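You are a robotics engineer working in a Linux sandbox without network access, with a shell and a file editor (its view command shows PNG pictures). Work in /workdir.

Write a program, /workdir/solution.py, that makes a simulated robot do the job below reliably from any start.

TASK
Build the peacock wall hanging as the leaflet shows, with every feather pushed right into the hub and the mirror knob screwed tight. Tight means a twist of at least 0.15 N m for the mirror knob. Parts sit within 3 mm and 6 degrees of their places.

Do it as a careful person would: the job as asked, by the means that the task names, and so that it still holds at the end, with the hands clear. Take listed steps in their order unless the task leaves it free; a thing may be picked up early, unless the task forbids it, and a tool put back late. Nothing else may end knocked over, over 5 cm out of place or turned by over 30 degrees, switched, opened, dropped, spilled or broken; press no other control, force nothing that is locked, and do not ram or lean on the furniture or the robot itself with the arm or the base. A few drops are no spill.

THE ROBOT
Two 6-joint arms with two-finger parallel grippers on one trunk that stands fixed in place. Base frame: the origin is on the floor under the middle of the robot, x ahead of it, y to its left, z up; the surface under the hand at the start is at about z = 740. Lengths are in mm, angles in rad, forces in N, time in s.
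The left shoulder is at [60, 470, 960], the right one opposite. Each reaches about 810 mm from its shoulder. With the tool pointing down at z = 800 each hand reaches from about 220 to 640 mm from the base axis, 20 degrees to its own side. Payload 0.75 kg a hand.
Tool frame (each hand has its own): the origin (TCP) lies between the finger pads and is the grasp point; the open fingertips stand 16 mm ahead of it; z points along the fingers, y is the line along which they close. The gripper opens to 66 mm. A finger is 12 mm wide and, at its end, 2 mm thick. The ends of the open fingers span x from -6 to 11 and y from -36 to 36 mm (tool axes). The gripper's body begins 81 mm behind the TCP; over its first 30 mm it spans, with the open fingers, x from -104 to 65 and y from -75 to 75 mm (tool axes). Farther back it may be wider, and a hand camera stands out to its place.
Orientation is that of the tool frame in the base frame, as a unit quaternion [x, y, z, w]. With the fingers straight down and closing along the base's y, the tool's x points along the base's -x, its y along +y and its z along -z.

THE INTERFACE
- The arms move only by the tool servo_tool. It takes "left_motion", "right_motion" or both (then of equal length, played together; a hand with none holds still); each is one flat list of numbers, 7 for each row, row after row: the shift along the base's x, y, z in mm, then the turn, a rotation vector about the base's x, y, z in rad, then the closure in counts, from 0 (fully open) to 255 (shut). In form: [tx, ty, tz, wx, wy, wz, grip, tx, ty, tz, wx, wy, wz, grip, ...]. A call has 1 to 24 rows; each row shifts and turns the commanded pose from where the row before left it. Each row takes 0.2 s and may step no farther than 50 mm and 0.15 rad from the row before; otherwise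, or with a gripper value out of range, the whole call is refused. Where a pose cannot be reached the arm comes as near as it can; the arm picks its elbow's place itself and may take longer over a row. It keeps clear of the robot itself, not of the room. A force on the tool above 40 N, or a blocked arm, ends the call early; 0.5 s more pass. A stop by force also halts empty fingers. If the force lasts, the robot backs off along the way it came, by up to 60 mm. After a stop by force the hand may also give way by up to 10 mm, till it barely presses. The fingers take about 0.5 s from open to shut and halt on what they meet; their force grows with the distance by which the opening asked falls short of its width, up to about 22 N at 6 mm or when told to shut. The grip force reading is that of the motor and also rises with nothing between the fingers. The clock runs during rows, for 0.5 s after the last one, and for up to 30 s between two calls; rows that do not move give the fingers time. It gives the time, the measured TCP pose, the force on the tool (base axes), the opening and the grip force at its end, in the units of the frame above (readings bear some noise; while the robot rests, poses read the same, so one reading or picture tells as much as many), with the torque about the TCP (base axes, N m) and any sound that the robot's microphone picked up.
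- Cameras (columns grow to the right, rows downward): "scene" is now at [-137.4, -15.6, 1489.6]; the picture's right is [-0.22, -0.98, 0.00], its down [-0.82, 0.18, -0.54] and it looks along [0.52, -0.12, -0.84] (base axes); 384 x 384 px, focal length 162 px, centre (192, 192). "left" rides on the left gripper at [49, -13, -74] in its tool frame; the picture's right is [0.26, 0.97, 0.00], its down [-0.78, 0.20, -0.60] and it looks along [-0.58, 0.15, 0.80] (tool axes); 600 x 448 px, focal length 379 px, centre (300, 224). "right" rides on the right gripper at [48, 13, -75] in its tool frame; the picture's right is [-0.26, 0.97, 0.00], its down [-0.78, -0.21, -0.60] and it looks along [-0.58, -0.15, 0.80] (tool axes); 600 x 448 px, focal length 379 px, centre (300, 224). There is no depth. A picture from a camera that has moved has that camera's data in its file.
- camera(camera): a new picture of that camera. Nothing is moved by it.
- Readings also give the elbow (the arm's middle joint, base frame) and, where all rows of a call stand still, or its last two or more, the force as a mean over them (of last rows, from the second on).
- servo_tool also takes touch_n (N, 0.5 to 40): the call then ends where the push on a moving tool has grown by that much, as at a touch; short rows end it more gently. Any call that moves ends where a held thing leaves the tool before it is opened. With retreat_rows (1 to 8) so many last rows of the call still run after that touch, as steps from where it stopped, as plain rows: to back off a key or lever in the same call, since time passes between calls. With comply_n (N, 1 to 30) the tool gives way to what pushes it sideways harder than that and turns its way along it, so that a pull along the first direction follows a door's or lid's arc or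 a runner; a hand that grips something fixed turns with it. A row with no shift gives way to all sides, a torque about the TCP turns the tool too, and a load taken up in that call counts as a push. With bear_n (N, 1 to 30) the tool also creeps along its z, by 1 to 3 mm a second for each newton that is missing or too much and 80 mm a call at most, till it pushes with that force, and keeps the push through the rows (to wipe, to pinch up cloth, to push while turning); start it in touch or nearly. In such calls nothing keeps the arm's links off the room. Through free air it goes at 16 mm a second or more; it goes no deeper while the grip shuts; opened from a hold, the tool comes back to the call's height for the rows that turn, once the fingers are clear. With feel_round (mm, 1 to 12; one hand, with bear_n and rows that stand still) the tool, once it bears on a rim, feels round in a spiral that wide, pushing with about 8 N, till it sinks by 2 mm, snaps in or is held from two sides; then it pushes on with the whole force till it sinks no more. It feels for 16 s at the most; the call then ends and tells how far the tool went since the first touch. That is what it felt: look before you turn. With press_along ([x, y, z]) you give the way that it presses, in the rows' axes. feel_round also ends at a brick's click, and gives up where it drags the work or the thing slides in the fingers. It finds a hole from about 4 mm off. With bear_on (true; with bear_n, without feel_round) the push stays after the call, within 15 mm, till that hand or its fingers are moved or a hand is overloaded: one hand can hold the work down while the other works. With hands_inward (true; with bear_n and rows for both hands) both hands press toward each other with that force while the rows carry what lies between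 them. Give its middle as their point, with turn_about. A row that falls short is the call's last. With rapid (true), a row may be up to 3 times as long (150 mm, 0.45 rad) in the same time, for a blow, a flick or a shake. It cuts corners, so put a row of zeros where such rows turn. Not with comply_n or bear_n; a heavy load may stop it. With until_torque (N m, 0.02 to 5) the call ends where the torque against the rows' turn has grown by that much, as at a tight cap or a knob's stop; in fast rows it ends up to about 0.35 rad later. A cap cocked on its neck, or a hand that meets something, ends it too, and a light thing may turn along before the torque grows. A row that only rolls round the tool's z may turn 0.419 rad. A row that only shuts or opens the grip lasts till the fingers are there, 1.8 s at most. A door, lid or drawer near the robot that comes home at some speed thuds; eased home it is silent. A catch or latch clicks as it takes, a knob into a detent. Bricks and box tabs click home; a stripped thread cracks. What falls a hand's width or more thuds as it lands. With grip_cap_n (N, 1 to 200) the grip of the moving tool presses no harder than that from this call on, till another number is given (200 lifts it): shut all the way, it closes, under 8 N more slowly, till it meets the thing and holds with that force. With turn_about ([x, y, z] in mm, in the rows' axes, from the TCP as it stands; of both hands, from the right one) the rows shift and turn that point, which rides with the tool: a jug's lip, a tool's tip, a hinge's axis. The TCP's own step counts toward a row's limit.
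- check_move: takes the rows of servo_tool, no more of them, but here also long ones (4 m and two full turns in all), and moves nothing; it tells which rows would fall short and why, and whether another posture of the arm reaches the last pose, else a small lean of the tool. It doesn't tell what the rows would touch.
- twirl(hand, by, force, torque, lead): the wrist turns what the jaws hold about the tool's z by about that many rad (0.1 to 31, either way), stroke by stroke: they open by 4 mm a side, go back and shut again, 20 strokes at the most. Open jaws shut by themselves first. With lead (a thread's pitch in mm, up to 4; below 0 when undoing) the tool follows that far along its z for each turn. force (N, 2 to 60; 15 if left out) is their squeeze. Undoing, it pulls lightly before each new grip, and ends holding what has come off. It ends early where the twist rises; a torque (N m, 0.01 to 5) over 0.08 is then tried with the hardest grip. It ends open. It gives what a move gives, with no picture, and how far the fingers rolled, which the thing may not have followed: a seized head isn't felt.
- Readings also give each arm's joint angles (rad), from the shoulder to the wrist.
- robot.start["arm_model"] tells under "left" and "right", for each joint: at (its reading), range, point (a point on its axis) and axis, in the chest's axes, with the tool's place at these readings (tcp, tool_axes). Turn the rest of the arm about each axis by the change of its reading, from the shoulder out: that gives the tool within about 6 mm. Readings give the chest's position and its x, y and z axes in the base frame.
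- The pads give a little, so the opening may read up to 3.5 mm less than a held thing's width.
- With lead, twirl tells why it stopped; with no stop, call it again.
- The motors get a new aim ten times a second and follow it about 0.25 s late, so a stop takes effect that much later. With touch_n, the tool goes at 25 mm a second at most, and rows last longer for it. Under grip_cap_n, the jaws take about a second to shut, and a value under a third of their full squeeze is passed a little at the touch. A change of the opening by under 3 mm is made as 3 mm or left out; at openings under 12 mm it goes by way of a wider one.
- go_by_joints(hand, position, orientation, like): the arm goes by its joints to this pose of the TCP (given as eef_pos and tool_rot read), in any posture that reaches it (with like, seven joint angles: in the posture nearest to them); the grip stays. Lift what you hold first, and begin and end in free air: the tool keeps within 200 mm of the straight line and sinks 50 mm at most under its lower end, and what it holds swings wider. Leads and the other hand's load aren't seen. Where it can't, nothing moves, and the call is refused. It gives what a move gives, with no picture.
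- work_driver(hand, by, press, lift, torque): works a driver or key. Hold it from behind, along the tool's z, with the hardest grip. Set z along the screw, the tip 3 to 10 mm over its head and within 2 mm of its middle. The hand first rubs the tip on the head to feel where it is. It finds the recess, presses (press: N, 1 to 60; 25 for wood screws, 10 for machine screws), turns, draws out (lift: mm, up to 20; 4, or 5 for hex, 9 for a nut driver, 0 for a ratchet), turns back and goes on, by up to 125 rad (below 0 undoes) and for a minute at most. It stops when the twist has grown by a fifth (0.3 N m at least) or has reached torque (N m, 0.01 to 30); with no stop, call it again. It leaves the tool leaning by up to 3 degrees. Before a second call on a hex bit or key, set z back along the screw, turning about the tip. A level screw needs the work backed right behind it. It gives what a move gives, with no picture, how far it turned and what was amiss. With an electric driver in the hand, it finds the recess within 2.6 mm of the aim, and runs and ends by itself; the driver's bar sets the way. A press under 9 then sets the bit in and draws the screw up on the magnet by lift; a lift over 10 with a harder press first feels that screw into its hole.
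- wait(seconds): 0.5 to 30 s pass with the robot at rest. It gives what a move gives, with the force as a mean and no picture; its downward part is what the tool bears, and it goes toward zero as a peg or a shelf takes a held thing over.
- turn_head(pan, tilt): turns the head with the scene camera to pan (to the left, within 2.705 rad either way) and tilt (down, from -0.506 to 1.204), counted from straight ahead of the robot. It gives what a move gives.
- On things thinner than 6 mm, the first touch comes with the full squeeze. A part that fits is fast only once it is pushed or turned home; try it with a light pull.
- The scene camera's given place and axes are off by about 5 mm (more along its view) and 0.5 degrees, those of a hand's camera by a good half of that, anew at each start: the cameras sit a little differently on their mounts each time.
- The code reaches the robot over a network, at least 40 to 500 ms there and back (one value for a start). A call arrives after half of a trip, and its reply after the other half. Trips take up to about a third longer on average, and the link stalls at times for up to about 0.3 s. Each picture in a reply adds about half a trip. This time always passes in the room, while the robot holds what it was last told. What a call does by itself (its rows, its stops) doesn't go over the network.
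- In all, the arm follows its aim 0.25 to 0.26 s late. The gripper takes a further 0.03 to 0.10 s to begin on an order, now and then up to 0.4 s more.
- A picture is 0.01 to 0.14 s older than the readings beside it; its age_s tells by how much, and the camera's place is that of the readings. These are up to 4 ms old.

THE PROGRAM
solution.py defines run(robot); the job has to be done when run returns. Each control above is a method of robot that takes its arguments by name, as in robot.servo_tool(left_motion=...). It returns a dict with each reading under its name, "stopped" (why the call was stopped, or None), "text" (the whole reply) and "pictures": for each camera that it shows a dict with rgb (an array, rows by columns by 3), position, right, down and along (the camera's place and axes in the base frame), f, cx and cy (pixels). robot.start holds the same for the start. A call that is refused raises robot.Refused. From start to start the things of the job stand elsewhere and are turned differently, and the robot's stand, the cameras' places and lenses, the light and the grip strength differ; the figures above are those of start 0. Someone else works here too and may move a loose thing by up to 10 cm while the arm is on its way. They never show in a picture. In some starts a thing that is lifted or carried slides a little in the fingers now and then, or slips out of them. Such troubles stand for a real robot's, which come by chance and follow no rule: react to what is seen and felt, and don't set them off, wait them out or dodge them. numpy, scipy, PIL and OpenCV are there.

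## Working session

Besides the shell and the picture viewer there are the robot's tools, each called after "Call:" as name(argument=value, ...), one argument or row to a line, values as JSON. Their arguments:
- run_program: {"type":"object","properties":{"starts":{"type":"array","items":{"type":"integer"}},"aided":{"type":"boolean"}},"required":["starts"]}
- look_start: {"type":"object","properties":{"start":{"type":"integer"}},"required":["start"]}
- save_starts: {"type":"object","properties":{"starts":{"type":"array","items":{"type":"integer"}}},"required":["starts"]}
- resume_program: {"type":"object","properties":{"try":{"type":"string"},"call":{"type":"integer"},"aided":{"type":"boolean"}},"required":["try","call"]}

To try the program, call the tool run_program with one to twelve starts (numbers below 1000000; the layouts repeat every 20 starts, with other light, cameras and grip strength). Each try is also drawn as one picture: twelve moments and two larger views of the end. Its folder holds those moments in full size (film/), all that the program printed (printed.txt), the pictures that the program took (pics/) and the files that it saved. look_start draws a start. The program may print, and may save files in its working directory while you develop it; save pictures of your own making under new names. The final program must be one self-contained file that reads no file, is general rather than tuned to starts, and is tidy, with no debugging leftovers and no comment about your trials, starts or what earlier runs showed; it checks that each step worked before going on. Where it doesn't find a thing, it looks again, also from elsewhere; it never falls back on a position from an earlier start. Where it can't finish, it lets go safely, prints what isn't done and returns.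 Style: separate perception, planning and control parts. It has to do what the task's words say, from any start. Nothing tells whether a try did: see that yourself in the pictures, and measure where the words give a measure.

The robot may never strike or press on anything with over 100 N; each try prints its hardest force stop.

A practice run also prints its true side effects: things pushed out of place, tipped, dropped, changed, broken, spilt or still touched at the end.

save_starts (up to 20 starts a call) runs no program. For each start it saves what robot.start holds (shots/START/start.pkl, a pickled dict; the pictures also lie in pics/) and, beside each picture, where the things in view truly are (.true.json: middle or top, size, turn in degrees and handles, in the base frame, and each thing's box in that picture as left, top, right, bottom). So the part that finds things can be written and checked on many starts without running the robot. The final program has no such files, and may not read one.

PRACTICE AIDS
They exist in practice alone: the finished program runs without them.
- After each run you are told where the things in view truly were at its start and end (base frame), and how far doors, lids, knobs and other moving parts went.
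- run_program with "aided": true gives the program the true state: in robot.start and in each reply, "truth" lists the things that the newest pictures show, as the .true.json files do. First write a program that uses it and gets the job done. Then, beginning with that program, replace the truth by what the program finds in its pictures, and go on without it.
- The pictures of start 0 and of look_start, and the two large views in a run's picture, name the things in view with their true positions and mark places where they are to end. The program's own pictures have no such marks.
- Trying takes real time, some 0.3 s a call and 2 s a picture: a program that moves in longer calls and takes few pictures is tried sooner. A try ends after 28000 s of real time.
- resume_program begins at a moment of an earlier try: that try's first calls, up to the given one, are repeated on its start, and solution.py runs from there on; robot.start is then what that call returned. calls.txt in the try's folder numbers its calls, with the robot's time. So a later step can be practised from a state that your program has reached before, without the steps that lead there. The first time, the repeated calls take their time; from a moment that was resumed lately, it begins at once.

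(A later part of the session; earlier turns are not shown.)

```bash
cd /workdir && cat src/50_control.py
```

```text
# ======================================================================================
# Control
# ======================================================================================

class Setback(Exception):
    """A step has not worked out; the job then looks again and plans anew."""


class Arm:
    """One arm. Its soft joints sag and stick, so every aim leads the wanted angles by that much."""
    STIFFNESS = np.array([80.0, 100.0, 120.0, 30.0, 30.0, 17.0]) * 1000

    def __init__(self, robot, side):
        self.robot, self.side, self.linkage = robot, side, Linkage(robot.start, side)
        self.offsets, self.asked, self.other = np.zeros(6), 66, None
        self.note(robot.start)
        self.way, self.trim = np.zeros(6), np.zeros(6)
        self.drift()

    def note(self, reply):
        self.reply = reply
        self.opening = reply[self.side + "_gripper_width"]
        read = pose(reply[self.side + "_eef_pos"], Rotation.from_quat(reply[self.side + "_tool_rot"]).as_matrix())
        self.joints, solved = joints_of(reply[self.side + "_joint angles"]), self.linkage.solve(read)
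        if solved is not None and np.abs(solved - self.joints).max() < 0.02:
            self.joints = (self.joints + solved) / 2

    def call(self, control, **arguments):
        try:
            self.note(control(**arguments))
        except self.robot.Refused as refusal:
            self.drift()
            raise Setback(f"a move was refused: {refusal}") from refusal

    def drift(self):
        """After a move of either arm has ended early, the robot aims at about where this one stands."""
        self.aim, self.command, self.adrift = self.joints, self.linkage.forward(self.joints), True

    @property
    def tool(self):
        """Where the tool truly is."""
        return self.linkage.forward(self.joints + self.offsets)

    @property
    def twist(self):
        """The torque in N m with which the tool is turned clockwise, as seen from above."""
        return self.reply[self.side + "_wrist_torque"][2]

    def reaches(self, tool, margin=0.006):
        joints = self.linkage.solve(tool)
        return joints is not None and self.linkage.slack(joints - self.offsets) > margin

    def joints_for(self, tool):
        if not self.reaches(tool, 0.0):
            raise Setback("a pose is out of reach")
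        return self.linkage.solve(tool) - self.offsets

    def lead(self, joints, way):
        """How far an aim has to lie beyond the joints for them to go on moving that way."""
        reach = norm((self.linkage.chain(joints)[1][3] - self.linkage.shoulder)[:2]) / 100
        sag = np.array([0, 2.8 - 4.9 * reach, -4.4 - 1.15 * reach, 0, 0, 0])
        play = np.array([4.0, 1.4 + 2.5 * reach, 7.5, 2.7, 2.0, 4.0])
        return (sag + way * play) / 1000

    def strain(self, joints, force):
        """How far an aim has to lie beyond the joints for the tool to bear with a force."""
        return 0 if force is None else self.linkage.jacobian(joints + self.offsets)[:3].T @ force / self.STIFFNESS

    def anchor(self):
        """Makes sure of where the robot is aiming, after something else than rows has moved it."""
        aim = self.joints + self.lead(self.joints, 0)
        tool = self.linkage.forward(aim)
        self.call(self.robot.go_by_joints, hand=self.side, position=tool[:3, 3].tolist(),
                  orientation=Rotation.from_matrix(tool[:3, :3]).as_quat().tolist(), like=np.insert(aim, 2, 0).tolist())
        self.aim, self.command, self.way, self.adrift = aim, tool, np.zeros(6), False

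    def rows_to(self, aim):
        """The rows from the present aim to a new one, in the steps that the robot resolves."""
        for count in range(1, 200):
            tools = [self.linkage.forward(joints) for joints in np.linspace(self.aim, aim, count + 1)]
            steps = [step_between(a, b) for a, b in zip(tools, tools[1:])]
            if all(norm(step[:3]) < 48 and norm(step[3:]) < 0.145 for step in steps) and (
                    np.abs(aim - self.aim).max() < 0.3 * count):
                break
        self.aim, rows = aim, []
        for tool in tools[1:]:
            step = step_between(self.command, tool)
            step = np.r_[step[:3].round(1), step[3:].round(4)]
            self.command = stepped(self.command, step)
            rows.append([*step, round(255 * (1 - self.asked / 66))])
        return rows

    def send(self, aims):
        rows = [row for aim in aims for row in self.rows_to(aim)]
        for first in range(0, len(rows), 24):
            self.call(self.robot.servo_tool, **{self.side + "_motion": np.ravel(rows[first:first + 24]).tolist()})
            if self.reply["stopped"] or "out of reach" in self.reply["text"]:
                log("STOP", self.reply["text"].split("\n")[-1])  # DBG
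                self.other.note(self.reply)
                self.other.drift()
                self.drift()
                raise Setback(self.reply["stopped"] or "the arm fell short")

    def follow(self, path, force=None, learn=False):
        """Runs through joint angles; with a force, the tool bears that way while it does."""
        aims, last = [], self.joints
        for joints in path:
            self.way = np.where(np.abs(joints - last) > 0.0004, np.sign(joints - last), self.way)
            aims.append(joints + self.lead(joints, self.way) + self.trim + self.strain(joints, force))
            last = joints
        self.send(aims + aims[-1:])
        if learn:
            self.trim += 0.25 * np.clip(path[-1] - self.joints, -0.006, 0.006)

    def glide(self, *tools, speed=10.0, **options):
        """Straight moves of the tool from pose to pose, by speed mm a row."""
        path = []
        for start, end in zip((self.tool, *tools), tools):
            step = step_between(start, end)
            count = int(np.ceil(max(norm(step[:3]), 200 * norm(step[3:]), 0.1) / speed))
            path += [self.joints_for(stepped(start, step * (i + 1) / count)) for i in range(count)]
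        if np.abs(np.diff([self.joints, *path], axis=0)).max() > 0.5:
            raise Setback("the wrist would have to swing round")
        self.follow(path, **options)

    def roll(self, by):
        """Turns the tool about its own axis, while all other joints keep still."""
        self.send([self.aim + np.r_[np.zeros(5), self.linkage.sense * by]] * 2)

    def rest(self, force=None):
        """Takes all strain off the joints but that of a force; a stop has done so already."""
        self.way = np.zeros(6)
        if not self.adrift:
            self.send([self.joints + self.lead(self.joints, 0) + self.trim + self.strain(self.joints, force)])

    def set_opening(self, opening):
        """The fingers go to this opening during the next move."""
        self.asked = np.clip(opening, 0, 66)

    def grip(self, opening):
        self.set_opening(opening)
        self.send([self.aim] * 4)


class Hand:
    """What one arm does with things. load is the part that it holds, at the pose held in the tool frame."""
    TIP_DIP = 0.045
    SQUEEZE = 6.5
    HOLDING_FORCE = 3.5
    THREADING_FORCE = 1.5
    NUDGING_FORCE = 1.5
    DRAG_LAG = 7.0
    LEAST_TWIST = 0.15
    MOST_TWIST = 0.3
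    TWIST_MARGIN = 0.12
    KNOB_OPENING = 43

    def __init__(self, arm, bench, planner):
        self.arm, self.bench, self.planner, self.vision = arm, bench, planner, bench.vision
        self.load = self.held = self.grasp = None
        self.engaged = self.parked = self.snug = False
        self.twists, self.peaks = [], []

    def within_reach(self, tool):
        nearer = self.planner.drawn_in(self.arm, tool)
        if nearer is None:
            raise Setback("a pose is out of reach")
        return nearer

    def rise(self, height=TRAVEL_Z):
        """Straight up, and inward where the arm is too short for that."""
        arm, tool = self.arm, self.arm.tool
        if tool[2, 3] < height - 5:
            stops = [self.planner.drawn_in(arm, raised(tool, by)) for by in np.linspace(0, height - tool[2, 3], 4)[1:]]
            if stops[0] is not None:
                arm.glide(*[stop for stop in stops if stop is not None], speed=12)
        if arm.adrift:
            arm.anchor()

    def run_along(self, path):
        if path is None:
            raise Setback("there is no way to a pose")
        if path:
            before = [self.arm.joints, *path][-2]
            run_in = (path[-1] - before) * min(0.5, 0.06 / np.abs(path[-1] - before).max())
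            self.parked = False
            self.arm.follow([*path[:-1], path[-1] - run_in, path[-1]])

    def travel(self, tool):
        self.rise()
        self.run_along(self.planner.route(self.arm, tool, hand_points(66)))

    def lift(self):
        """A feather whose stem is in the hub or under the body is drawn out first."""
        place = self.whereabouts()
        if "feather" in self.load.shape.name and place[2, 3] < 6 and place[:2, 0] @ place[:2, 3] > 0:
            if by := way_out(self.bench.board.shape, place, 5):
                self.arm.glide(self.tool_for(place @ flat(by, 0)), speed=3)
        self.rise(self.arm.tool[2, 3] + 26)
        if not self.load.tumbled:
            self.sight_load()

    def carry(self, tool):
        """Brings the part in the fingers over a pose of the tool."""
        points = np.r_[hand_points(round(self.grasp.width)), apply(self.held, self.load.shape.corners)]
        goal = self.within_reach(raised(tool, max(20, TRAVEL_Z - tool[2, 3])))
        self.run_along(self.planner.carrying_route(self.arm, goal, points))

    def park(self):
        if not self.parked:
            self.travel(self.planner.parking(self.arm))
            self.parked = True

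    def look_from(self, tool):
        self.arm.set_opening(66)
        self.travel(tool)
        return self.vision.shoot(self.arm)

    def hover(self, tool):
        """Goes to where the camera has a good look before the tool comes down to a pose."""
        self.travel(self.within_reach(raised(tool, max(LOOK_HEIGHT, TRAVEL_Z - tool[2, 3]))))

    def take(self, move):
        """Comes down from above a thing and shuts the fingers on it."""
        arm, thing, before = self.arm, move.thing, move.tool
        arm.glide(self.within_reach(shifted(raised(before, 40), before[:3, 0] * (8, 8, 0))), learn=True)
        if not thing.tumbled:
            thing.stirred(1.5, 0.02)
            if not self.vision.follow(self.vision.shoot(arm), thing) or norm((move.tool - before)[:3, 3]) > 7:
                raise Setback(f"the {thing.shape.name} is not where it was")
        arm.set_opening(move.opening)
        way = thing.place[:3, :3] @ move.grasp.way
        arm.glide(shifted(move.tool, way * (16 + 10 * thing.tumbled)), speed=6, learn=True)
        arm.glide(move.tool, speed=3)
        log("  down", st(step_between(move.tool, arm.tool)), move.opening)  # DBG
        if arm.tool[2, 3] > move.tool[2, 3] + 3:
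            thing.stirred()
            raise Setback(f"the fingers did not get round the {thing.shape.name}")
        self.grasp = move.grasp
        self.held = inverse(move.grasp.squared) if thing.tumbled else inverse(arm.tool) @ thing.place
        arm.grip(move.grasp.width - self.SQUEEZE)
        thing.stirred()
        log("  grip", arm.opening, move.grasp.width)  # DBG
        if not self.pinches() or arm.opening > move.grasp.width + 1.2 + 4 * thing.tumbled:
            raise Setback(f"the fingers missed the {thing.shape.name}")
        if thing is not self.bench.board:
            self.load = thing
            self.bench.forget(thing)

    def let_go(self, by=10):
        arm = self.arm
        arm.rest()
        arm.grip(arm.opening + by)
        part = self.unload()
        if part and part.tumbled:
            arm.glide(self.within_reach(arm.tool @ pose(-25 * UP)), speed=4)
        self.rise(max(TRAVEL_Z, arm.tool[2, 3] + 40))

    def unload(self):
        """Notes where the part has left the fingers, and returns it."""
        part, self.load, self.engaged = self.load, None, False
        if part:
            self.bench.last_seen[part.shape] = apply(self.arm.tool @ self.held, part.shape.centre)
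        return part

    def pinches(self):
        return self.arm.opening > self.arm.asked + 1.5

    def holds(self):
        return self.load is not None and self.pinches()

    def sight_load(self):
        """Takes a picture and measures how the part sits in the fingers."""
        if not self.holds():
            raise Setback(f"the {self.load.shape.name} has slipped out")
        picture, shape = self.vision.shoot(self.arm), self.load.shape
        self.bench.hide_behind_board(picture)
        fit = self.vision.in_hand(picture, shape, self.held)
        log("    in hand", fit.matched, fit.expected, st(step_between(self.held, self.vision.mounts[self.arm] @ fit.frame)), self.arm.opening)  # DBG
        if fit.convinces(0.35):
            self.held = self.vision.mounts[self.arm] @ fit.frame
        elif self.grasp.final:
            raise Setback(f"the {shape.name} does not show in the fingers")
        picture.solids = self.load.solids(inverse(self.vision.mounts[self.arm]) @ self.held)
        return picture

    def sight(self, touched=False):
        """Measures the part and the board, and returns the part's pose in the board's frame."""
        board = self.bench.board
        board.stirred(*((3.0, 0.04) if touched else (0.7, 0.006)))
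        before = board.place  # DBG
        picture = self.sight_load()
        seen = self.vision.follow(picture, board, roam=0 if self.engaged else 120)
        if not (seen or self.engaged) and self.bench.in_view(picture, board) > 60:
            self.rise(TRAVEL_Z + 60)
            if not self.vision.follow(self.sight_load(), board, roam=140):
                raise Setback("the board does not show")
        place = self.whereabouts()
        log("  sight", desc(inverse(self.aimed.place) @ place), "board moved", st(step_between(before, board.place)), *sounds(self.arm))  # DBG
        return place

    def whereabouts(self):
        """The pose of the part in the fingers, in the board's frame."""
        return inverse(self.bench.board.place) @ self.arm.tool @ self.held

    def tool_for(self, place):
        """The tool's pose that puts the part at a place in the board's frame; it leans if the wrist needs that."""
        tool = self.bench.board.place @ place @ inverse(self.held)
        axis = np.cross(UP, heading(self.arm.linkage.polar(tool[:3, 3])[0]))
        leaning = (turning_about(apply(tool, FINGERTIP), rot(axis * lean * side)) @ tool
                   for lean, side in product((0, 0.02, 0.04, 0.07, 0.11, 0.16), (-1, 1)))
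        return next(filter(self.arm.reaches, leaning), tool)

    def enter(self, seat, gate):
        """Brings the part past the slot's mouth or a pin's top."""
        arm, distance = self.arm, seat.gates[gate]
        if seat.slides:
            ready = seat.before(stand_off(self.bench.board.shape, seat), 8, self.TIP_DIP)
            way = [seat.before(distance + 5, -1, self.TIP_DIP), seat.before(distance - 9, -1, self.TIP_DIP)]
        else:
            ready, way = seat.before(distance + 5.5), [seat.before(distance - 5)]
        bias = np.zeros(3)
        for attempt in range(8 if seat.slides else 5):
            if attempt and seat.slides:
                arm.glide(self.tool_for(way[0]), speed=4)
            arm.glide(self.tool_for(ready), speed=5, learn=not attempt and not gate)
            self.engaged = gate > 0
            self.sight(touched=attempt > 0)
            self.engaged = True
            arm.glide(*(self.tool_for(shifted(place, -bias)) for place in way), speed=2)
            place = self.sight(touched=True)
            aside = seat.aside(place, gate) * (gate == 0)
            if not seat.has_taken(place, gate) and (not seat.slides or seat.miss(place)[0] < distance - 0.7):
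                self.feel_way_in(seat, gate, way[-1], aside)
                place = self.sight(touched=True)
            if seat.has_taken(place, gate):
                return
            bias = np.clip(bias + 0.6 * aside, -4, 4)
            log("RETRY enter", seat.shape.name)  # DBG
        self.engaged = gate > 0
        raise Setback(f"the {seat.shape.name} does not go in")

    def feel_way_in(self, seat, gate, place, aside):
        """Aims at a place past the gate in ever wider circles until the part is in; on one pin already, it swings."""
        for angles in np.arange(16 if seat.slides else 44).reshape(-1, 4) * np.pi / 4:
            places = []
            for angle, radius in zip(angles, (1 + angles / 9) / (1 + gate)):
                turn = turning_about(np.r_[STUD, 0], rot_z(gate * radius * np.sin(angle / 2) / 40))
                places.append(shifted(place @ turn, (heading(angle) - 0.6 * aside / max(norm(aside), 1)) * radius))
            self.arm.glide(*map(self.tool_for, places), speed=6)
            log("    feel %.1f" % radius, desc(inverse(seat.place) @ self.whereabouts()))  # DBG
            if seat.has_taken(self.whereabouts(), gate):
                return

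    def press_home(self, seat):
        arm = self.arm
        inward = -(self.bench.board.place @ seat.place)[:3, :3] @ seat.entry
        if seat.slides:
            arm.glide(self.tool_for(seat.before(4, 0, 0.01)), speed=2)
        for force in (2, 3, 4.5, 6) if seat.slides else (2, 5):
            arm.glide(self.tool_for(seat.before(-1)), speed=1.5, force=inward * force)
            if seat.miss(self.sight(touched=True))[0] < (0.7 if seat.slides else 2.5):
                return
            log("RETRY press", seat.shape.name)  # DBG

    def mount(self, seat):
        """Sets the part in the fingers into its seat and lets go of it."""
        self.aimed = seat  # DBG
        place = self.whereabouts()
        self.engaged = seat.has_taken(place)
        if self.engaged:
            place = self.sight(touched=True)
        else:
            self.lift()
            lined_up = seat.before(stand_off(self.bench.board.shape, seat))
            for _ in range(3):
                self.carry(self.tool_for(lined_up))
                place = self.sight()
                if norm((place - lined_up)[:2, 3]) < 15:
                    break
            if self.planner.seat_effort(self.arm, inverse(self.held), seat, self.bench.board.place, 0.01) == np.inf:
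                raise Setback("the seat is out of reach with this grasp")
        for gate in range(len(seat.gates)):
            if not seat.has_taken(place, gate):
                self.enter(seat, gate)
        if seat is not KNOB_SEAT:
            self.press_home(seat)
        self.let_go()

    def bear_on(self, tool, force):
        """Comes down on something with shut fingers."""
        arm = self.arm
        arm.set_opening(0)
        self.travel(self.within_reach(raised(tool, 70)))
        arm.glide(raised(tool, 10), learn=True)
        arm.glide(raised(tool, -2), speed=2, force=-UP * force)
        log("  holding", desc(tool), st(step_between(tool, arm.tool)), arm.reply[arm.side + "_ft_force"])  # DBG

    def nudge(self, move):
        """Pushes a part along its ground."""
        self.planner.misses.append(apply(move.tool, FINGERTIP))
        self.bear_on(move.tool, self.NUDGING_FORCE)
        move.thing.put(move.place, (10, 10, 1.5, 0.3))
        self.arm.glide(raised(move.tool, -2), speed=3, force=-UP * self.NUDGING_FORCE)
        self.rise()

    def screw(self):
        """Turns the knob down, stroke by stroke, until its twist has clearly passed the least; tells whether it has.

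        A free knob is gripped on the wrist's axis so as not to shake the board, a snug one in the pads' middle.
        """
        self.arm.set_opening(self.KNOB_OPENING)
        self.travel(self.planner.over_knob(self.arm, self.bench.board.place, 20))
        for _ in range(16):
            self.stroke(down=self.grip_knob(FINGERTIP[0] * self.snug) < 2.8)
            self.arm.rest()
            self.arm.grip(self.KNOB_OPENING)
            if sum(max(peak - self.LEAST_TWIST, 0) for peak in self.peaks) > self.TWIST_MARGIN:
                return True
            back = self.planner.over_knob(self.arm, self.bench.board.place, 20)
            self.arm.follow([self.arm.joints_for(tool) for tool in (raised(self.arm.tool, 6), back)])
        return False

    def grip_knob(self, off_axis):
        """Comes down on the knob on the stud and grips it hard; returns its height over home."""
        arm, board = self.arm, self.bench.board
        picture = self.vision.shoot(arm)
        board.stirred()
        before = board.place  # DBG
        if not self.vision.follow(picture, board, roam=100):
            raise Setback("the board does not show")
        place = self.bench.check(picture, KNOB_SEAT)
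        log("  knob", place is not None and desc(inverse(KNOB_SEAT.place) @ place), "board moved", st(step_between(before, board.place)))  # DBG
        if place is None:
            raise Setback("the knob does not show on the stud")
        height, tool = KNOB_SEAT.miss(place)[0], self.planner.over_knob(arm, board.place, 20)
        if norm((tool - arm.tool)[:2, 3]) > 10:
            raise Setback("the board has moved")
        arm.glide(raised(tool, max(height, 2.5) - 20) @ flat(-off_axis, 0), speed=2)
        log("  knob at", apply(inverse(arm.tool) @ board.place, np.r_[STUD, 40]).round(1))  # DBG
        arm.grip(2 * (KNOB_RADIUS - self.SQUEEZE))
        log("  knob at", apply(inverse(arm.tool) @ board.place, np.r_[STUD, 40]).round(1))  # DBG
        if not self.pinches():
            raise Setback("the knob is not on the stud")
        return height

    def stroke(self, down):
        """Turns the knob until it resists; once it is down, notes how far the twist rises over a free knob's."""
        arm, peak, start, opening = self.arm, 0.0, self.arm.tool, self.arm.opening
        step, self.snug = 0.15 if down else 0.6, down
        self.peaks.append(0.0)
        arm.rest(-UP * self.THREADING_FORCE)
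        for _ in range(round(2 * STROKE / step)):
            arm.roll(step)
            self.twists.append(arm.twist)
            rise = arm.twist - np.median(self.twists)
            peak = max(peak, rise)
            self.peaks[-1] = peak * down
            log("    roll %.2f twist %.2f" % ((_ + 1) * step, arm.twist), arm.reply[arm.side + "_ft_force"], arm.opening, st(step_between(start, arm.tool)), arm.reply[arm.other.side + "_ft_force"], *sounds(arm))  # DBG
            slipping = peak > 0.14 and rise < peak - 0.1 or arm.opening < opening - 2
            if peak > self.MOST_TWIST or slipping or norm((arm.tool - start)[:2, 3]) > 10:
                return
        self.snug = down and peak > 0.12

    def put_down(self, place):
        arm, part = self.arm, self.load
        self.lift()
        tool = place @ self.grasp.release
        self.carry(tool)
        if not part.tumbled:
            self.sight_load()
            levelled = place @ inverse(self.held)
            if not part.shape.round and self.planner.effort(arm, levelled, 0.02) < np.inf:
                tool = levelled
            tool = raised(tool, place[2, 3] + 0.5 - apply(tool @ self.held, part.shape.rim)[:, 2].min())
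        arm.glide(raised(tool, 14), learn=True)
        arm.glide(tool, speed=3)
        lying = arm.tool @ self.held
        log("  release", desc(lying), st(step_between(tool, arm.tool)))  # DBG
        self.let_go(66 if part.tumbled and abs(self.held[1, 2]) < 0.5 else 10)
        if not part.tumbled:
            self.bench.loose.append(part.put(flat(*lying[:2, 3], place[2, 3], yaw_of(lying)), (4, 4, 1.5, 0.1)))

    def drag(self, place):
        """Draws the board along the table; the arm gives under the pull, so it aims a little farther."""
        shift, start = (place - self.bench.board.place)[:3, 3] * (1, 1, 0), self.arm.tool
        try:
            self.arm.glide(self.within_reach(shifted(start, shift + unit(shift) * self.DRAG_LAG)), speed=4)
        finally:
            for thing in self.bench.board_and_riders():
                thing.put(shifted(thing.place, (self.arm.tool - start)[:3, 3] * (1, 1, 0)), (10, 10, 0.5, 0.2))
        self.let_go(14)

    def set_aside(self):
        """Puts the part in the fingers down on the nearest free place."""
        self.grasp = copy(self.grasp)
        self.grasp.final = False
        for place in self.planner.free_places(self.load, self.arm.tool[:3, 3]):
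            if self.planner.room_to_let_go(self.arm, self.load, self.grasp, place):
                return self.put_down(place)

    def recover(self):
        """After a setback, leaves the hand empty and clear of everything."""
        for attempt in range(4):
            try:
                if self.holds() and not self.engaged and attempt < 2:
                    self.set_aside()
                if self.pinches():
                    self.let_go()
                self.unload()
                return self.rise()
            except Exception as setback:
                if not isinstance(setback, Setback): log("PRINT CRASH", _trace())  # DBG
                print("Setback:", setback)
```

```bash
cd /workdir && cat src/40_planning.py
```

```text
# ======================================================================================
# Planning
# ======================================================================================

TRAVEL_Z = 828.0
CARRY_ROOM = 14.0
LOOK_HEIGHT = 85.0
RELAY_COST = 4.0
DRAG_COST = 2.0
DRAG_LEG = 60.0
MAX_OVERHANG = 80.0
LEAST_FOOTING = 55.0
NUDGE = 30.0
STROKE = 2.7
ROUTES = ((0, np.inf), (TRAVEL_Z, 500), (870, np.inf), (870, 460), (900, 380))


class Grasp:
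    """A way to hold a thing: frame is the tool's pose in the thing's frame.

    A final grasp leaves the hand camera a good view of the part's way into its seat.
    """
    way = UP

    def __init__(self, spot, width, yaw, cost=0.0, final=True, turn=0, pitch=0, roll=0, height=2.3):
        self.width, self.final = width, final and abs(pitch) <= 20 and not roll
        self.cost = cost + abs(turn) / 20 + (pitch / 15) ** 2 + abs(roll) / 6
        height += 3 * np.cos(pitch * DEG) + 4.85 * abs(np.sin(pitch * DEG)) + (width / 2 + 4) * abs(np.sin(roll * DEG))
        hand = pose(rotation=rot_y(pitch * DEG) @ rot_x(np.pi + roll * DEG)) @ pose(3 * UP - FINGERTIP)
        self.frame = self.release = flat(*spot, height, (yaw + turn) * DEG) @ hand
        self.squared = flat(*spot, height, yaw * DEG) @ hand


class Pinch:
    """A way to hold a tumbled part, coming from way, and to let go of it so that it ends face up.

    The part lines up with the fingers as they shut. release is the tool's pose in the frame of the part at rest.
    """
    final = False
    UPS = np.array([rot_y(pitch * DEG) @ rot_x(roll * DEG) @ -UP
                    for pitch, roll in product(range(-84, 85, 4), range(-54, 55, 6))])

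    def __init__(self, part, tool, site, width, way):
        self.width, self.frame, self.way = width, inverse(part.place) @ tool, way @ part.place[:3, :3]
        point, across = site
        line = self.frame[:3, 1] * np.sign(self.frame[:3, 1] @ across)
        self.squared = turning_about(point, swing(line, across)) @ self.frame
        self.release, self.cost = self.best_release(part.shape)
        self.cost += norm(line - across) * 4

    def best_release(self, shape):
        """Weighs how far the part is past its balance against how far it has to drop for the hand to keep clear."""
        ups = np.r_[[UP], self.UPS @ self.squared[:3, :3].T]
        hand = hand_points(round(self.width) + 10)
        lowest = (ups @ apply(self.squared, hand).T - np.where(hand[:, 2] < -60, 12, 2)).min(1)
        heights = ups @ shape.corners.T
        pivots, drops = shape.corners[heights.argmin(1)], np.maximum(heights.min(1) - lowest, 0)
        tilts = np.arccos(np.clip(ups[:, 2], -1, 1))
        spans = ((shape.centre - pivots) * ups)[:, :2].sum(1) / np.maximum(np.sin(tilts), 0.01)
        beyond = np.pi / 2 - tilts - np.arctan2(shape.centre[2], np.maximum(spans, 10))
        leans = np.arccos(np.clip(-ups @ self.squared[:3, 2], -1, 1))
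        costs = np.maximum(25 * DEG - beyond, 0) / (8 * DEG) + tilts + drops / 8 + leans ** 2
        best = costs.argmin()
        tilted = turning_about(pivots[best] * (1, 1, 0), swing(ups[best], UP))
        height = drops[best] + 1 - apply(tilted, shape.corners)[:, 2].min()
        return raised(tilted, height) @ self.squared, costs[best]


PITCHES = (0, -10, 10, -20, 20, -30, 30)


def feather_grasps(head, head_width, stem):
    grasps = [Grasp((head, 0), head_width, yaw, final=not yaw, turn=turn, pitch=pitch, roll=roll)
              for yaw, turn, pitch, roll in product((0, 180), (0, -10, 10), PITCHES, (0, -6, 6))]
    return grasps + [Grasp((x, 0), 7, yaw, 1.5, False, pitch=pitch, roll=roll)
                     for x, yaw, pitch, roll in product(stem, (0, 180), (*PITCHES, -42, 42), (0, -12, 12, -24, 24))]


def slab_grasps(spots):
    """Each spot is a point, the direction across which it is gripped, the width there and a cost."""
    return [Grasp(spot, width, across + flip, cost, pitch=pitch, roll=roll)
            for (spot, across, width, cost), flip, pitch, roll in product(spots, (90, -90), PITCHES, (0, -5, 5))]


def wing_grasps(side):
    return slab_grasps([((26 * side, -15), 37 * side, 40, 0), ((27.5 * side, -15), 55 * side, 42, 0.3),
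                        ((28 * side, -14), 72 * side, 44, 0.6)])


GRASPS = {name: sorted(grasps, key=lambda grasp: grasp.cost) for name, grasps in {
    "short feather": feather_grasps(52, 24, [20]),
    "long feather": feather_grasps(90.5, 30.4, [52, 25]),
    "right wing": wing_grasps(1),
    "left wing": wing_grasps(-1),
    "body": slab_grasps([((0, -13), 0, 40, 0), ((1.2, 25), 0, 16, 1.0)]),
    "knob": [Grasp(heading(yaw * DEG)[:2] * 0.3, 27, yaw, pitch=pitch, height=4)
             for yaw, pitch in product(range(0, 360, 30), PITCHES)],
    "board": [Grasp(pin, width, yaw, cost, pitch=pitch, height=height)
              for (pin, width, height, cost), yaw, pitch in product(
                  [(DOWEL, 6, 18, 0), (STUD, 6, 27, 0.5), (STUD, 6, 36.5, 2), (STUD, 27, 39, 0)],
                  range(0, 360, 10), PITCHES)]}.items()}


@cache
def pinch_sites(shape):
    """Where a part can be pinched: the point, the direction across it, and its width there."""
    sites = [(shape.centre + heading(yaw) * 0.3, heading(yaw), 2 * KNOB_RADIUS)
             for yaw in np.arange(0, np.pi, 10 * DEG) if shape.round]
    for grasp in GRASPS[shape.name]:
        if grasp.frame[2, 2] < -0.9999 and np.allclose(grasp.frame, grasp.squared) and not shape.round:
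            site = np.r_[apply(grasp.frame, FINGERTIP)[:2], shape.centre[2]], grasp.frame[:3, 1], grasp.width
            if all(norm(site[0] - other[0]) > 0.5 for other in sites):
                sites.append(site)
    return sites + [(point, UP, shape.middle[2]) for point, _, _ in sites[:1 if shape.round else None]]


def pushes(shape, yaw):
    """Shut fingers behind a part that is to slide in a direction: on its ground, or on a tray's rim."""
    line = pinch_sites(shape)[0][0] - np.outer(np.arange(0, 120, 0.5), heading(yaw * DEG))
    gaps = shape.solids[0][0].distance(line)
    for (height, gap), flip, pitch in product(((0, 7.5), (TRAY_HEIGHT - TRAY_FLOOR, 4.8)), (90, -90), PITCHES):
        yield Grasp(line[np.argmax(gaps > gap), :2], 0, yaw + flip, height / 7, pitch=pitch, height=height)


def board_holds():
    """Shut fingers on bare spots of the board, leaning clear of a hand that turns the knob."""
    holds, leans = [], ((-30, 0), (-40, 0), (0, 35), (0, -35), (0, 45), (0, -45))
    for spot, yaw, (pitch, roll) in product(BARE_SPOTS, range(0, 360, 15), leans):
        hold = Grasp(spot, 0, yaw, pitch=pitch, roll=roll, height=-abs(roll) / 20)
        points = apply(hold.frame, hand_points(0))
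        apart = (np.linalg.norm(points[:, :2] - STUD, axis=1) - np.where(points[:, 2] > 126, 142, 80)).min()
        hold.cost = (abs(pitch) + abs(roll) - min(apart, 50)) / 30
        if apart > 12:
            holds.append(hold)
    return sorted(holds, key=lambda hold: hold.cost)


HOLDS = board_holds()


class Move:
    """Taking a thing with an arm, to set it into a seat or to bring it to a place; shut fingers nudge it there."""

    def __init__(self, cost, arm, thing, grasp, opening, seat=None, place=None):
        self.cost, self.arm, self.thing, self.grasp, self.opening = cost, arm, thing, grasp, opening
        self.seat, self.place, self.nudges = seat, place, not grasp.width

    @property
    def tool(self):
        return self.thing.place @ self.grasp.frame


def cheapest(options):
    return min(options, key=lambda option: option.cost, default=None)


def without_repeats(path):
    """The stops of a path that differ from the ones before them."""
    return [b for a, b in zip(path, path[1:]) if np.abs(b - a).max() > 0.002]


def clearance(points, solids, above=1.5):
    """The least level distance of points from the solids that they do not pass over."""
    least = Prism.BORDER
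    for prism, frame in solids:
        low = points[points[:, 2] < frame[2, 3] + prism.top + above]
        if len(low):
            least = min(least, prism.distance(apply(inverse(frame), low)).min())
    return least


def headroom(points, solids, beside=20.0):
    """How high points are over the table, and over the solids within a level distance of them."""
    least = points[:, 2].min() - TABLE_Z
    for prism, frame in solids:
        near = points[prism.distance(apply(inverse(frame), points)) < beside]
        least = min(least, near[:, 2].min(initial=np.inf) - frame[2, 3] - prism.top)
    return least


def way_out(board_shape, place, room):
    """How far a feather on the board has to be drawn back for its stem to have room from the hub and the body."""
    cover = [(prism, at) for prism, at in board_shape.solids if at[2, 3] + prism.top > PART_THICKNESS + 2]
    return next((by for by in range(70) if clearance(apply(place, np.array([[by, 0, 0]])), cover) >= room), 0)


@cache
def stand_off(board_shape, seat):
    """The distance from home at which a part is lined up with its seat."""
    return way_out(board_shape, seat.place, 11.5) if seat.slides else seat.gates[0] + 12


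class Planner:
    """Chooses grasps, the board's place, spots to put parts down, viewpoints and routes."""

    def __init__(self, bench, arms):
        self.bench, self.arms = bench, arms
        self.failures, self.misses = Counter(), []

    def effort(self, arm, tool, margin=0.06):
        """0 for a pose that an arm takes with ease, more near its limits, and infinite where it cannot go."""
        joints = arm.linkage.solve(tool)
        if joints is None:
            return np.inf
        joints = joints - arm.offsets
        slack = arm.linkage.slack(joints)
        if (slack <= margin / 2 or joints[2] < 0.33 + 2 * margin or joints[4] < 0.3
                or abs(joints[3]) > 1.5 or self.meets_leaflet(tool, 15 + 200 * margin)
                or tool[0, 3] < 2 * STAND_FRONT and self.meets_stand(arm.linkage.forward(joints), 10 + 100 * margin)
                or abs(tool[1, 3]) > 400 and self.sticks_out(arm, tool, 5 + 200 * margin)):
            return np.inf
        return max(0.0, 0.7 - joints[2]) * 2 + max(0.0, 2.5 - slack / 0.04) ** 3

    @staticmethod
    def meets_stand(tool, room):
        x, _, z = apply(tool, hand_points(48)).T
        return np.any((x < STAND_FRONT + room) & (z < STAND_TOP + 8))

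    @staticmethod
    def sticks_out(arm, tool, room):
        """Beyond the width of the robot's stand there may be a wall."""
        wrist = tool[1, 3] - tool[1, 2] * arm.linkage.hand
        return max(np.abs(apply(tool, hand_points(48))[:, 1]).max(), abs(wrist) + 50) > STAND_HALF_WIDTH - room

    def meets_leaflet(self, tool, room):
        if self.bench.leaflet is None:
            return False
        x, y, z = apply(inverse(self.bench.leaflet.place) @ tool, hand_points(48)).T
        return np.any((x > z * LEAFLET_LEAN - room) & (np.abs(y) < LEAFLET_HALF_WIDTH + room) & (z < LEAFLET_HEIGHT))

    def meets_rim(self, tool, opening, width, room):
        """Fingers that shut on a tray's rim would carry the tray off."""
        rims = [tray.solids(tray.place)[1] for tray in self.bench.trays]
        return clearance(apply(tool, closing_points(opening, round(width))), rims) < room

    def drawn_in(self, arm, tool, radius=np.inf):
        """The pose, moved toward the shoulder until it is within reach and within a radius, or None."""
        bearing, distance = arm.linkage.polar(tool[:3, 3] - tool[:3, 2] * arm.linkage.hand)
        for by in np.arange(max(0.0, distance - radius), 400, 5):
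            nearer = shifted(tool, -heading(bearing) * by)
            if self.effort(arm, nearer, 0.0) < np.inf:
                return nearer
        return None

    def misses_near(self, tool):
        """How often the fingers have been at about this spot in vain."""
        return sum(norm(apply(tool, FINGERTIP) - spot) < 8 for spot in self.misses)

    def nearest_arms(self, point):
        return sorted(self.arms, key=lambda arm: arm.linkage.polar(point)[1])

    def obstacles(self, place, without=()):
        """The solids that rise above the ground on which something lies at a place."""
        level = max(place[2, 3], self.bench.ground(place[:3, 3]) - 2)
        return [(prism, frame) for prism, frame in self.bench.solids(without) if frame[2, 3] + prism.top > level + 3]

    @staticmethod
    def best_opening(tool, width, solids, others):
        """The opening that leaves the fingers the most room, and that room. They must shut on none of the others."""
        openings = [min(66, width + more) for more in (18, 12, 8, 5)]
        rooms = []
        for opening in openings:
            rooms.append(min(clearance(apply(tool, hand_points(opening)), solids),
                             clearance(apply(tool, closing_points(opening, width)), others)))
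            if rooms[-1] > 5:
                break
        return openings[np.argmax(rooms)], max(rooms)

    def picks(self, thing, grasps):
        """The ways in which a thing can be taken as it lies."""
        place, moves = thing.place, []
        solids, others = self.obstacles(place), self.obstacles(place, [thing])
        for grasp, arm in product(grasps, self.arms):
            tool = place @ grasp.frame
            cost = grasp.cost + self.effort(arm, tool) + self.failures[thing, arm, grasp]
            if cost < np.inf and self.effort(arm, raised(tool, 40), 0.03) < np.inf:
                opening, room = self.best_opening(tool, round(grasp.width), solids, others)
                if room > 0.8 and not self.meets_rim(tool, opening, grasp.width, 1.5 + 5 * self.misses_near(tool)):
                    moves.append(Move(cost + (max(0.0, 5 - room) / 2) ** 2, arm, thing, grasp, opening))
        return moves

    def seat_effort(self, arm, frame, seat, board, margin=0.06):
        """How hard it is to bring a part home that is held with the tool at frame."""
        distance = stand_off(self.bench.board.shape, seat)
        places = [seat.place, seat.before(distance, 8), seat.before(distance, 45 * seat.slides)]
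        return max(self.effort(arm, board @ place @ frame, margin) for place in places)

    def mounting_cost(self, arm, grasp, seat, board):
        if not grasp.final:
            return np.inf
        cost = max(self.seat_effort(arm, frame, seat, board) for frame in (grasp.frame, grasp.squared))
        leaning_in = max(0.0, grasp.frame[0, 2]) * seat.slides
        return cost + 4 * leaning_in

    def fits_at_seat(self, grasp, seat):
        solids = self.bench.board.solids(np.eye(4))[1:]
        return clearance(apply(seat.place @ grasp.frame, hand_points(round(grasp.width) + 6)), solids) > 1.5

    def direct_moves(self, part, seats):
        """For each seat, the best way to take a part straight there, or None."""
        board = self.bench.board.place
        picks = self.picks(part, [grasp for grasp in GRASPS[part.shape.name] if grasp.final])
        best = []
        for seat in seats:
            moves = [Move(pick.cost + self.mounting_cost(pick.arm, pick.grasp, seat, board),
< truncated lines 306-364 >
...umbled part can be taken: the pinch, the opening and the fingers' room."""
        solids, skin = self.bench.solids([part]), apply(part.place, part.shape.skin[0])
        for (point, across, width), roll, side in product(pinch_sites(part.shape), (0, 10, -10, 22, -22), (1, -1)):
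            x, y, z = part.place[:3, :3] @ across * side
            slope = np.arcsin(np.clip(z, -1, 1)) + roll * DEG
            if abs(slope) > 40 * DEG or part.shape.round and roll:
                continue
            line = heading(np.arctan2(y, x)) * np.cos(slope) + UP * np.sin(slope)
            way = unit(UP - line * line[2])
            for pitch in (0, 15, -15, 30, -30, 40, -40, 46, -46):
                axes = rot(line * pitch * DEG) @ np.c_[np.cross(way, line), line, -way]
                for depth in (3.5, 1.5, -0.5):
                    tool = pose(apply(part.place, point) - way * depth, axes) @ pose(-FINGERTIP)
                    opening, room = self.room_to_pinch(tool, round(width), solids, skin)
                    if room > -1.5 and not self.meets_rim(tool, opening, width, 4):
                        pinch = Pinch(part, tool, (point, across), width, way)
                        pinch.cost += (pitch / 40) ** 2 + (3.5 - depth) / 4 + (max(0.0, 6 - room) / 2.5) ** 2
                        pinch.cost += norm(point - part.shape.centre) / 60 + (width < 10)
                        yield pinch, opening
                        break

    @staticmethod
    def room_to_pinch(tool, width, solids, skin):
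        """The opening that leaves the fingers the most room beside a tumbled part and other things, and that room."""
        x, y, z = apply(inverse(tool), skin).T
        between = (z < FINGERTIP[2] + 1) & (np.abs(x - FINGERTIP[0]) < 7 + 0.3 * (FINGERTIP[2] - z))
        half, rooms = np.abs(y[between]).max(initial=width / 2), {}
        for opening in (min(66, width + more) for more in (18, 12, 7)):
            points = apply(tool, hand_points(opening))
            if (points[:, 2] - np.where(hand_points(opening)[:, 2] < -60, 5, 1.5)).min() > TABLE_Z and z.min() > -65:
                rooms[opening] = min(opening / 2 - half, clearance(points, solids),
                                     clearance(apply(tool, closing_points(opening, width)), solids, 0) + 1)
        return max(rooms.items(), key=lambda item: item[1], default=(0, -np.inf))

    def righting_move(self, part):
        """The best way to bring a tumbled part face up to a free place, or None."""
        bench, picks = self.bench, []
        for (pinch, opening), arm in product(self.pinches(part), self.arms):
            tool = part.place @ pinch.frame
            cost = pinch.cost + self.effort(arm, tool) + self.effort(arm, raised(tool, 40), 0.03)
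            cost += self.misses_near(tool)
            if cost < np.inf:
                picks.append(Move(cost, arm, part, pinch, opening))
        places = (place for place in self.free_places(part, part.middle, 70)
                  if not bench.board.covers(apply(place, part.shape.middle)))
        places = list(islice(places, 600))
        log("  righting", len(picks), len(places), sorted(round(pick.cost, 1) for pick in picks)[:3])  # DBG
        for move in sorted(picks, key=lambda pick: pick.cost)[:40]:
            for place in places:
                tool = place @ move.grasp.release
                if (self.room_to_let_go(move.arm, part, move.grasp, place) and self.effort(move.arm, tool) < 0.3
                        and clearance(apply(tool, hand_points(66)), self.obstacles(place, [part]), 6) > 18):
                    move.place = place
                    return move
        return None

    def nudge_move(self, part):
        """The best way to slide a part that cannot be taken into the open and toward an arm, or None."""
        bench, solids, moves = self.bench, self.obstacles(part.place, [part]), []
        rim = apply(part.place, part.shape.rim)
        for yaw in range(0, 360, 15):
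            shift = part.place[:3, :3] @ heading(yaw * DEG) * NUDGE
            rooms = [clearance(rim + shift * share, solids) for share in (0, 0.25, 0.5, 0.75, 1)]
            if (min(rooms) < min(rooms[0] - 1, 3) or shift[0] < 0 and rim[:, 0].min() + shift[0] < bench.front + 10
                    or bench.ground(part.middle + shift) != bench.ground(part.middle)):
                continue
            for push, arm in product(pushes(part.shape, yaw), self.arms):
                tools = [shifted(part.place @ push.frame, by) for by in (0, shift, 40 * UP)]
                cost = push.cost + self.misses_near(tools[0]) + sum(self.effort(arm, tool) for tool in tools)
                cost += abs(arm.linkage.polar(part.middle + shift)[1] - 400) / 30 - rooms[-1] / 3
                if cost < np.inf and all(clearance(apply(tool, hand_points(0)), solids, -1) > 2 for tool in tools):
                    moves.append(Move(cost, arm, part, push, 0, place=shifted(part.place, shift)))
        return cheapest(moves)

    def next_move(self, parts, seats):
        """Pairs parts with seats and returns the first move; a part that lies on the board goes first."""
        bench = self.bench
        for part in parts:
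            if (seat := bench.seat_of(part)) in seats:
                return self.refit_move(part, seat)
        table = [self.direct_moves(part, seats) for part in parts]
        costs = np.array([[min(move.cost if move else np.inf, 2 * RELAY_COST) + 100 * (part.shape is not seat.shape)
                           for move, seat in zip(moves, seats)] for moves, part in zip(table, parts)])
        pairs = sorted(zip(*linear_sum_assignment(costs)),
                       key=lambda pair: (not bench.board.covers(parts[pair[0]].middle), costs[pair]))
        for row, column in pairs:
            moves = [table[row][column]]
            if costs[row, column] > RELAY_COST + 1:
                moves.append(self.relay_move(parts[row], [seats[column]]))
            if any(moves):
                return cheapest(filter(None, moves))
        blocked = (part for part in parts if not self.picks(part, GRASPS[part.shape.name]))
        return next(filter(None, map(self.nudge_move, blocked)), None)

    def board_cost(self, board, seats):
        """How hard it is to fill the seats with the board at a place."""
        total = 6 * RELAY_COST * (KNOB_SEAT in seats and self.knob_plan(board) is None)
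        for seat in seats:
            supply = [part.middle for part in self.bench.parts(seat.shape)] or [board[:3, 3]]
            supplier, best = self.nearest_arms(np.mean(supply, 0))[0], 6 * RELAY_COST
            for grasp, arm in product(GRASPS[seat.shape.name], self.arms):
                cost = grasp.cost + RELAY_COST * (arm is not supplier)
                if cost < best:
                    best = min(best, cost + self.mounting_cost(arm, grasp, seat, board))
            total += best
        return total

    def overhang(self):
        """How much too far the board juts out over the table's edge, by its rim or by its centre of mass."""
        board = self.bench.board
        rim, centre = apply(board.place, board.shape.rim), apply(board.place, BOARD_CENTRE)
        return self.bench.front - min(rim[:, 0].min() + MAX_OVERHANG, centre[0] - LEAST_FOOTING)

    def would_help(self, shift, parts, seats):
        """Whether there would be a move for one of the parts with the board shifted."""
        bench = copy(self.bench)
        moved = {thing: Thing(Belief(), thing.shape).put(shifted(thing.place, shift), (1, 1, 1, 0.01))
                 for thing in bench.board_and_riders()}
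        bench.board, bench.loose = moved[bench.board], [moved.get(part, part) for part in bench.loose]
        return Planner(bench, self.arms).next_move([moved.get(part, part) for part in parts], seats) is not None

    def board_move(self, seats, parts=()):
        """The next leg on which to draw the board toward a better place, or None if it may stay.

        With parts, only a place will do at which there is a move for one of them.
        """
        bench, board = self.bench, self.bench.board
        others = [*bench.trays, *bench.fixtures, *(part for part in bench.loose if not board.covers(part.middle))]
        solids = [solid for thing in others for solid in thing.solids(thing.place)]
        rim = apply(raised(board.place, -BOARD_THICKNESS), board.shape.rim)
        room, overhang = clearance(rim, solids), self.overhang()

        def is_free(shift):
            return (shift[0] >= min(overhang, 0) and clearance(rim + shift, solids) > 12
                    and all(clearance(rim + shift * share, solids) > min(room - 1, 8) for share in (0.25, 0.5, 0.75)))

        def cost_of(shift):
            return (self.board_cost(shifted(board.place, shift), seats) + norm(shift) / 200
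                    + max(0.0, overhang - shift[0] + 40) / 10 + max(0.0, overhang - shift[0]) / 4)

        limit, tried = np.inf if parts else cost_of(np.zeros(3)) - DRAG_COST, []
        shifts = [np.array(shift) for shift in product(np.arange(-280, 121, 20), np.arange(-240, 241, 20), [0.0])]
        costs = [(cost_of(shift), shift) for shift in shifts if limit > 0 and norm(shift) > 15 and is_free(shift)]
        log("  board cost", limit + DRAG_COST, sorted(((round(c, 1), s[:2].tolist()) for c, s in costs))[:2])  # DBG
        for cost, shift in sorted(costs, key=lambda option: option[0]):
            if cost < limit and all(norm(shift - other) > 25 for other in tried):
                tried.append(shift)
                move = self.drag_move(shift / np.ceil(norm(shift) / DRAG_LEG))
                if move and (not parts or self.would_help(shift, parts, seats)):
                    return move
        return None

    def drag_move(self, shift):
        """A pin or the knob is drawn along the line on which the fingers close, or it would slide out of them."""
        board = self.bench.board
        grasps = [grasp for grasp in GRASPS["board"] if (grasp.width > KNOB_RADIUS) == (KNOB_SEAT in self.bench.filled)
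                  and abs(board.place[:3, :3] @ grasp.frame[:3, 1] @ shift) > 0.99 * norm(shift)]
        moves = self.picks(board, grasps)
        for move in moves:
            move.cost += self.effort(move.arm, shifted(move.tool, shift))
            move.place = shifted(board.place, shift)
        return cheapest(move for move in moves if move.cost < np.inf)

    @staticmethod
    def over_knob(arm, board, height, roll=STROKE):
        """An arm's pose for turning the knob at a height over its seat."""
        grip = apply(board @ KNOB_SEAT.before(height), GRASPS["knob"][0].frame[2, 3] * UP)
        return downward(grip, arm.linkage.polar(grip)[0] + roll)

    def knob_plan(self, board):
        """The arm that turns the knob and the pose in which the other one holds the board down, or None."""
        for turner, holder in (self.arms, self.arms[::-1]):
            tools = [self.over_knob(turner, board, height, roll)
                     for height, roll in product((0, 20), np.linspace(-STROKE, STROKE, 7))]
            if all(self.effort(turner, tool) < np.inf for tool in tools):
                for tool in (board @ hold.frame for hold in HOLDS):
                    wrist = tool[:3, 3] - tool[:3, 2] * holder.linkage.hand
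                    if ((wrist[1] - tools[0][1, 3]) * np.sign(holder.linkage.shoulder[1]) > 120
                            and tool[0, 3] > self.bench.front - 5 and self.effort(holder, tool) < 0.5
                            and self.effort(holder, raised(tool, 70), 0.03) < np.inf):
                        return turner, tool
        return None

    @staticmethod
    def parking(arm):
        return downward(arm.linkage.shoulder + (220, 0, 0), 0)

    def viewpoint(self, arm, point, height, turn=0.0, slantwise=False):
        """A pose from which the hand camera sees a point on the table, or None."""
        bearing, solids = arm.linkage.polar(point)[0], self.bench.solids()
        options = list(product((0.45, 0.8, 1.2), (0, 0.4, -0.4, 0.9, -0.9, 1.5, -1.5, 2.2, -2.2)))
        for ahead, more in sorted(options, key=lambda option: slantwise * (abs(option[1]) - 1.5 * option[0])):
            yaw = bearing + turn + more
            tool = downward(np.r_[point[:2], TABLE_Z + height] - heading(yaw) * ahead * height, yaw)
            if (self.effort(arm, tool) < 0.3 and arm.linkage.polar(tool[:3, 3])[1] > 220
                    and clearance(apply(tool, hand_points(66)), solids, 20) > 22):
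                return tool
        return None

    @staticmethod
    def sampled(arm, path):
        """The tool's poses in short steps along a path of joint angles."""
        legs = [np.linspace(a, b, 3 + int(np.abs((b - a) * (25, 25, 25, 8, 8, 6)).max()))[1:]
                for a, b in zip([arm.joints, *path], path)]
        return [arm.linkage.forward(joints + arm.offsets) for leg in legs for joints in leg]

    def route(self, arm, goal, points, ladder=ROUTES):
        """Joint angles that lead to a pose, by way of a lifted or drawn-in arm if the tool's points need that."""
        solids, best = self.bench.solids(), (-np.inf, None)
        for height, radius in ladder:
            start, end = (raised(end, max(0.0, height - end[2, 3])) for end in (arm.tool, goal))
            stops = [self.drawn_in(arm, *stop) for stop in ([start], [start, radius], [end, radius], [end])]
            if any(stop is None for stop in stops):
                continue
            path = without_repeats([arm.joints, *(arm.joints_for(stop) for stop in (*stops, goal))])
            swept = [apply(tool, points) for tool in self.sampled(arm, path)]
            room = clearance(np.vstack(swept), solids, 6) if swept else np.inf
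            if room > best[0]:
                best = room, path
            if room > 15:
                break
        log("    route", height, radius, "%.0f" % best[0])  # DBG
        return best[1]

    def carrying_route(self, arm, goal, points):
        """A route that ends over a pose and stays as low as is safe, so that what slips does not fall far."""
        path = self.route(arm, goal, points, ROUTES[1:])
        if not path:
            return path
        solids, tools = self.bench.solids(), self.sampled(arm, path)
        swept = np.array([apply(tool, points) for tool in tools])
        heights = np.array([tool[2, 3] for tool in tools])
        needed = heights + CARRY_ROOM - [headroom(cloud, solids) for cloud in swept]
        way = np.cumsum(np.linalg.norm(np.diff(swept[..., :2], axis=0, prepend=swept[:1, :, :2]), axis=2).max(1))
        needed = (needed - 0.4 * np.abs(way[:, None] - way)).max(1)
        tools = [self.drawn_in(arm, raised(tool, by)) for tool, by in zip(tools, np.minimum(needed - heights, 0))]
        log("    carry", [round(tool[2, 3]) for tool in tools if tool is not None])  # DBG
        return without_repeats([arm.joints, *(arm.joints_for(tool) for tool in tools if tool is not None)])
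```

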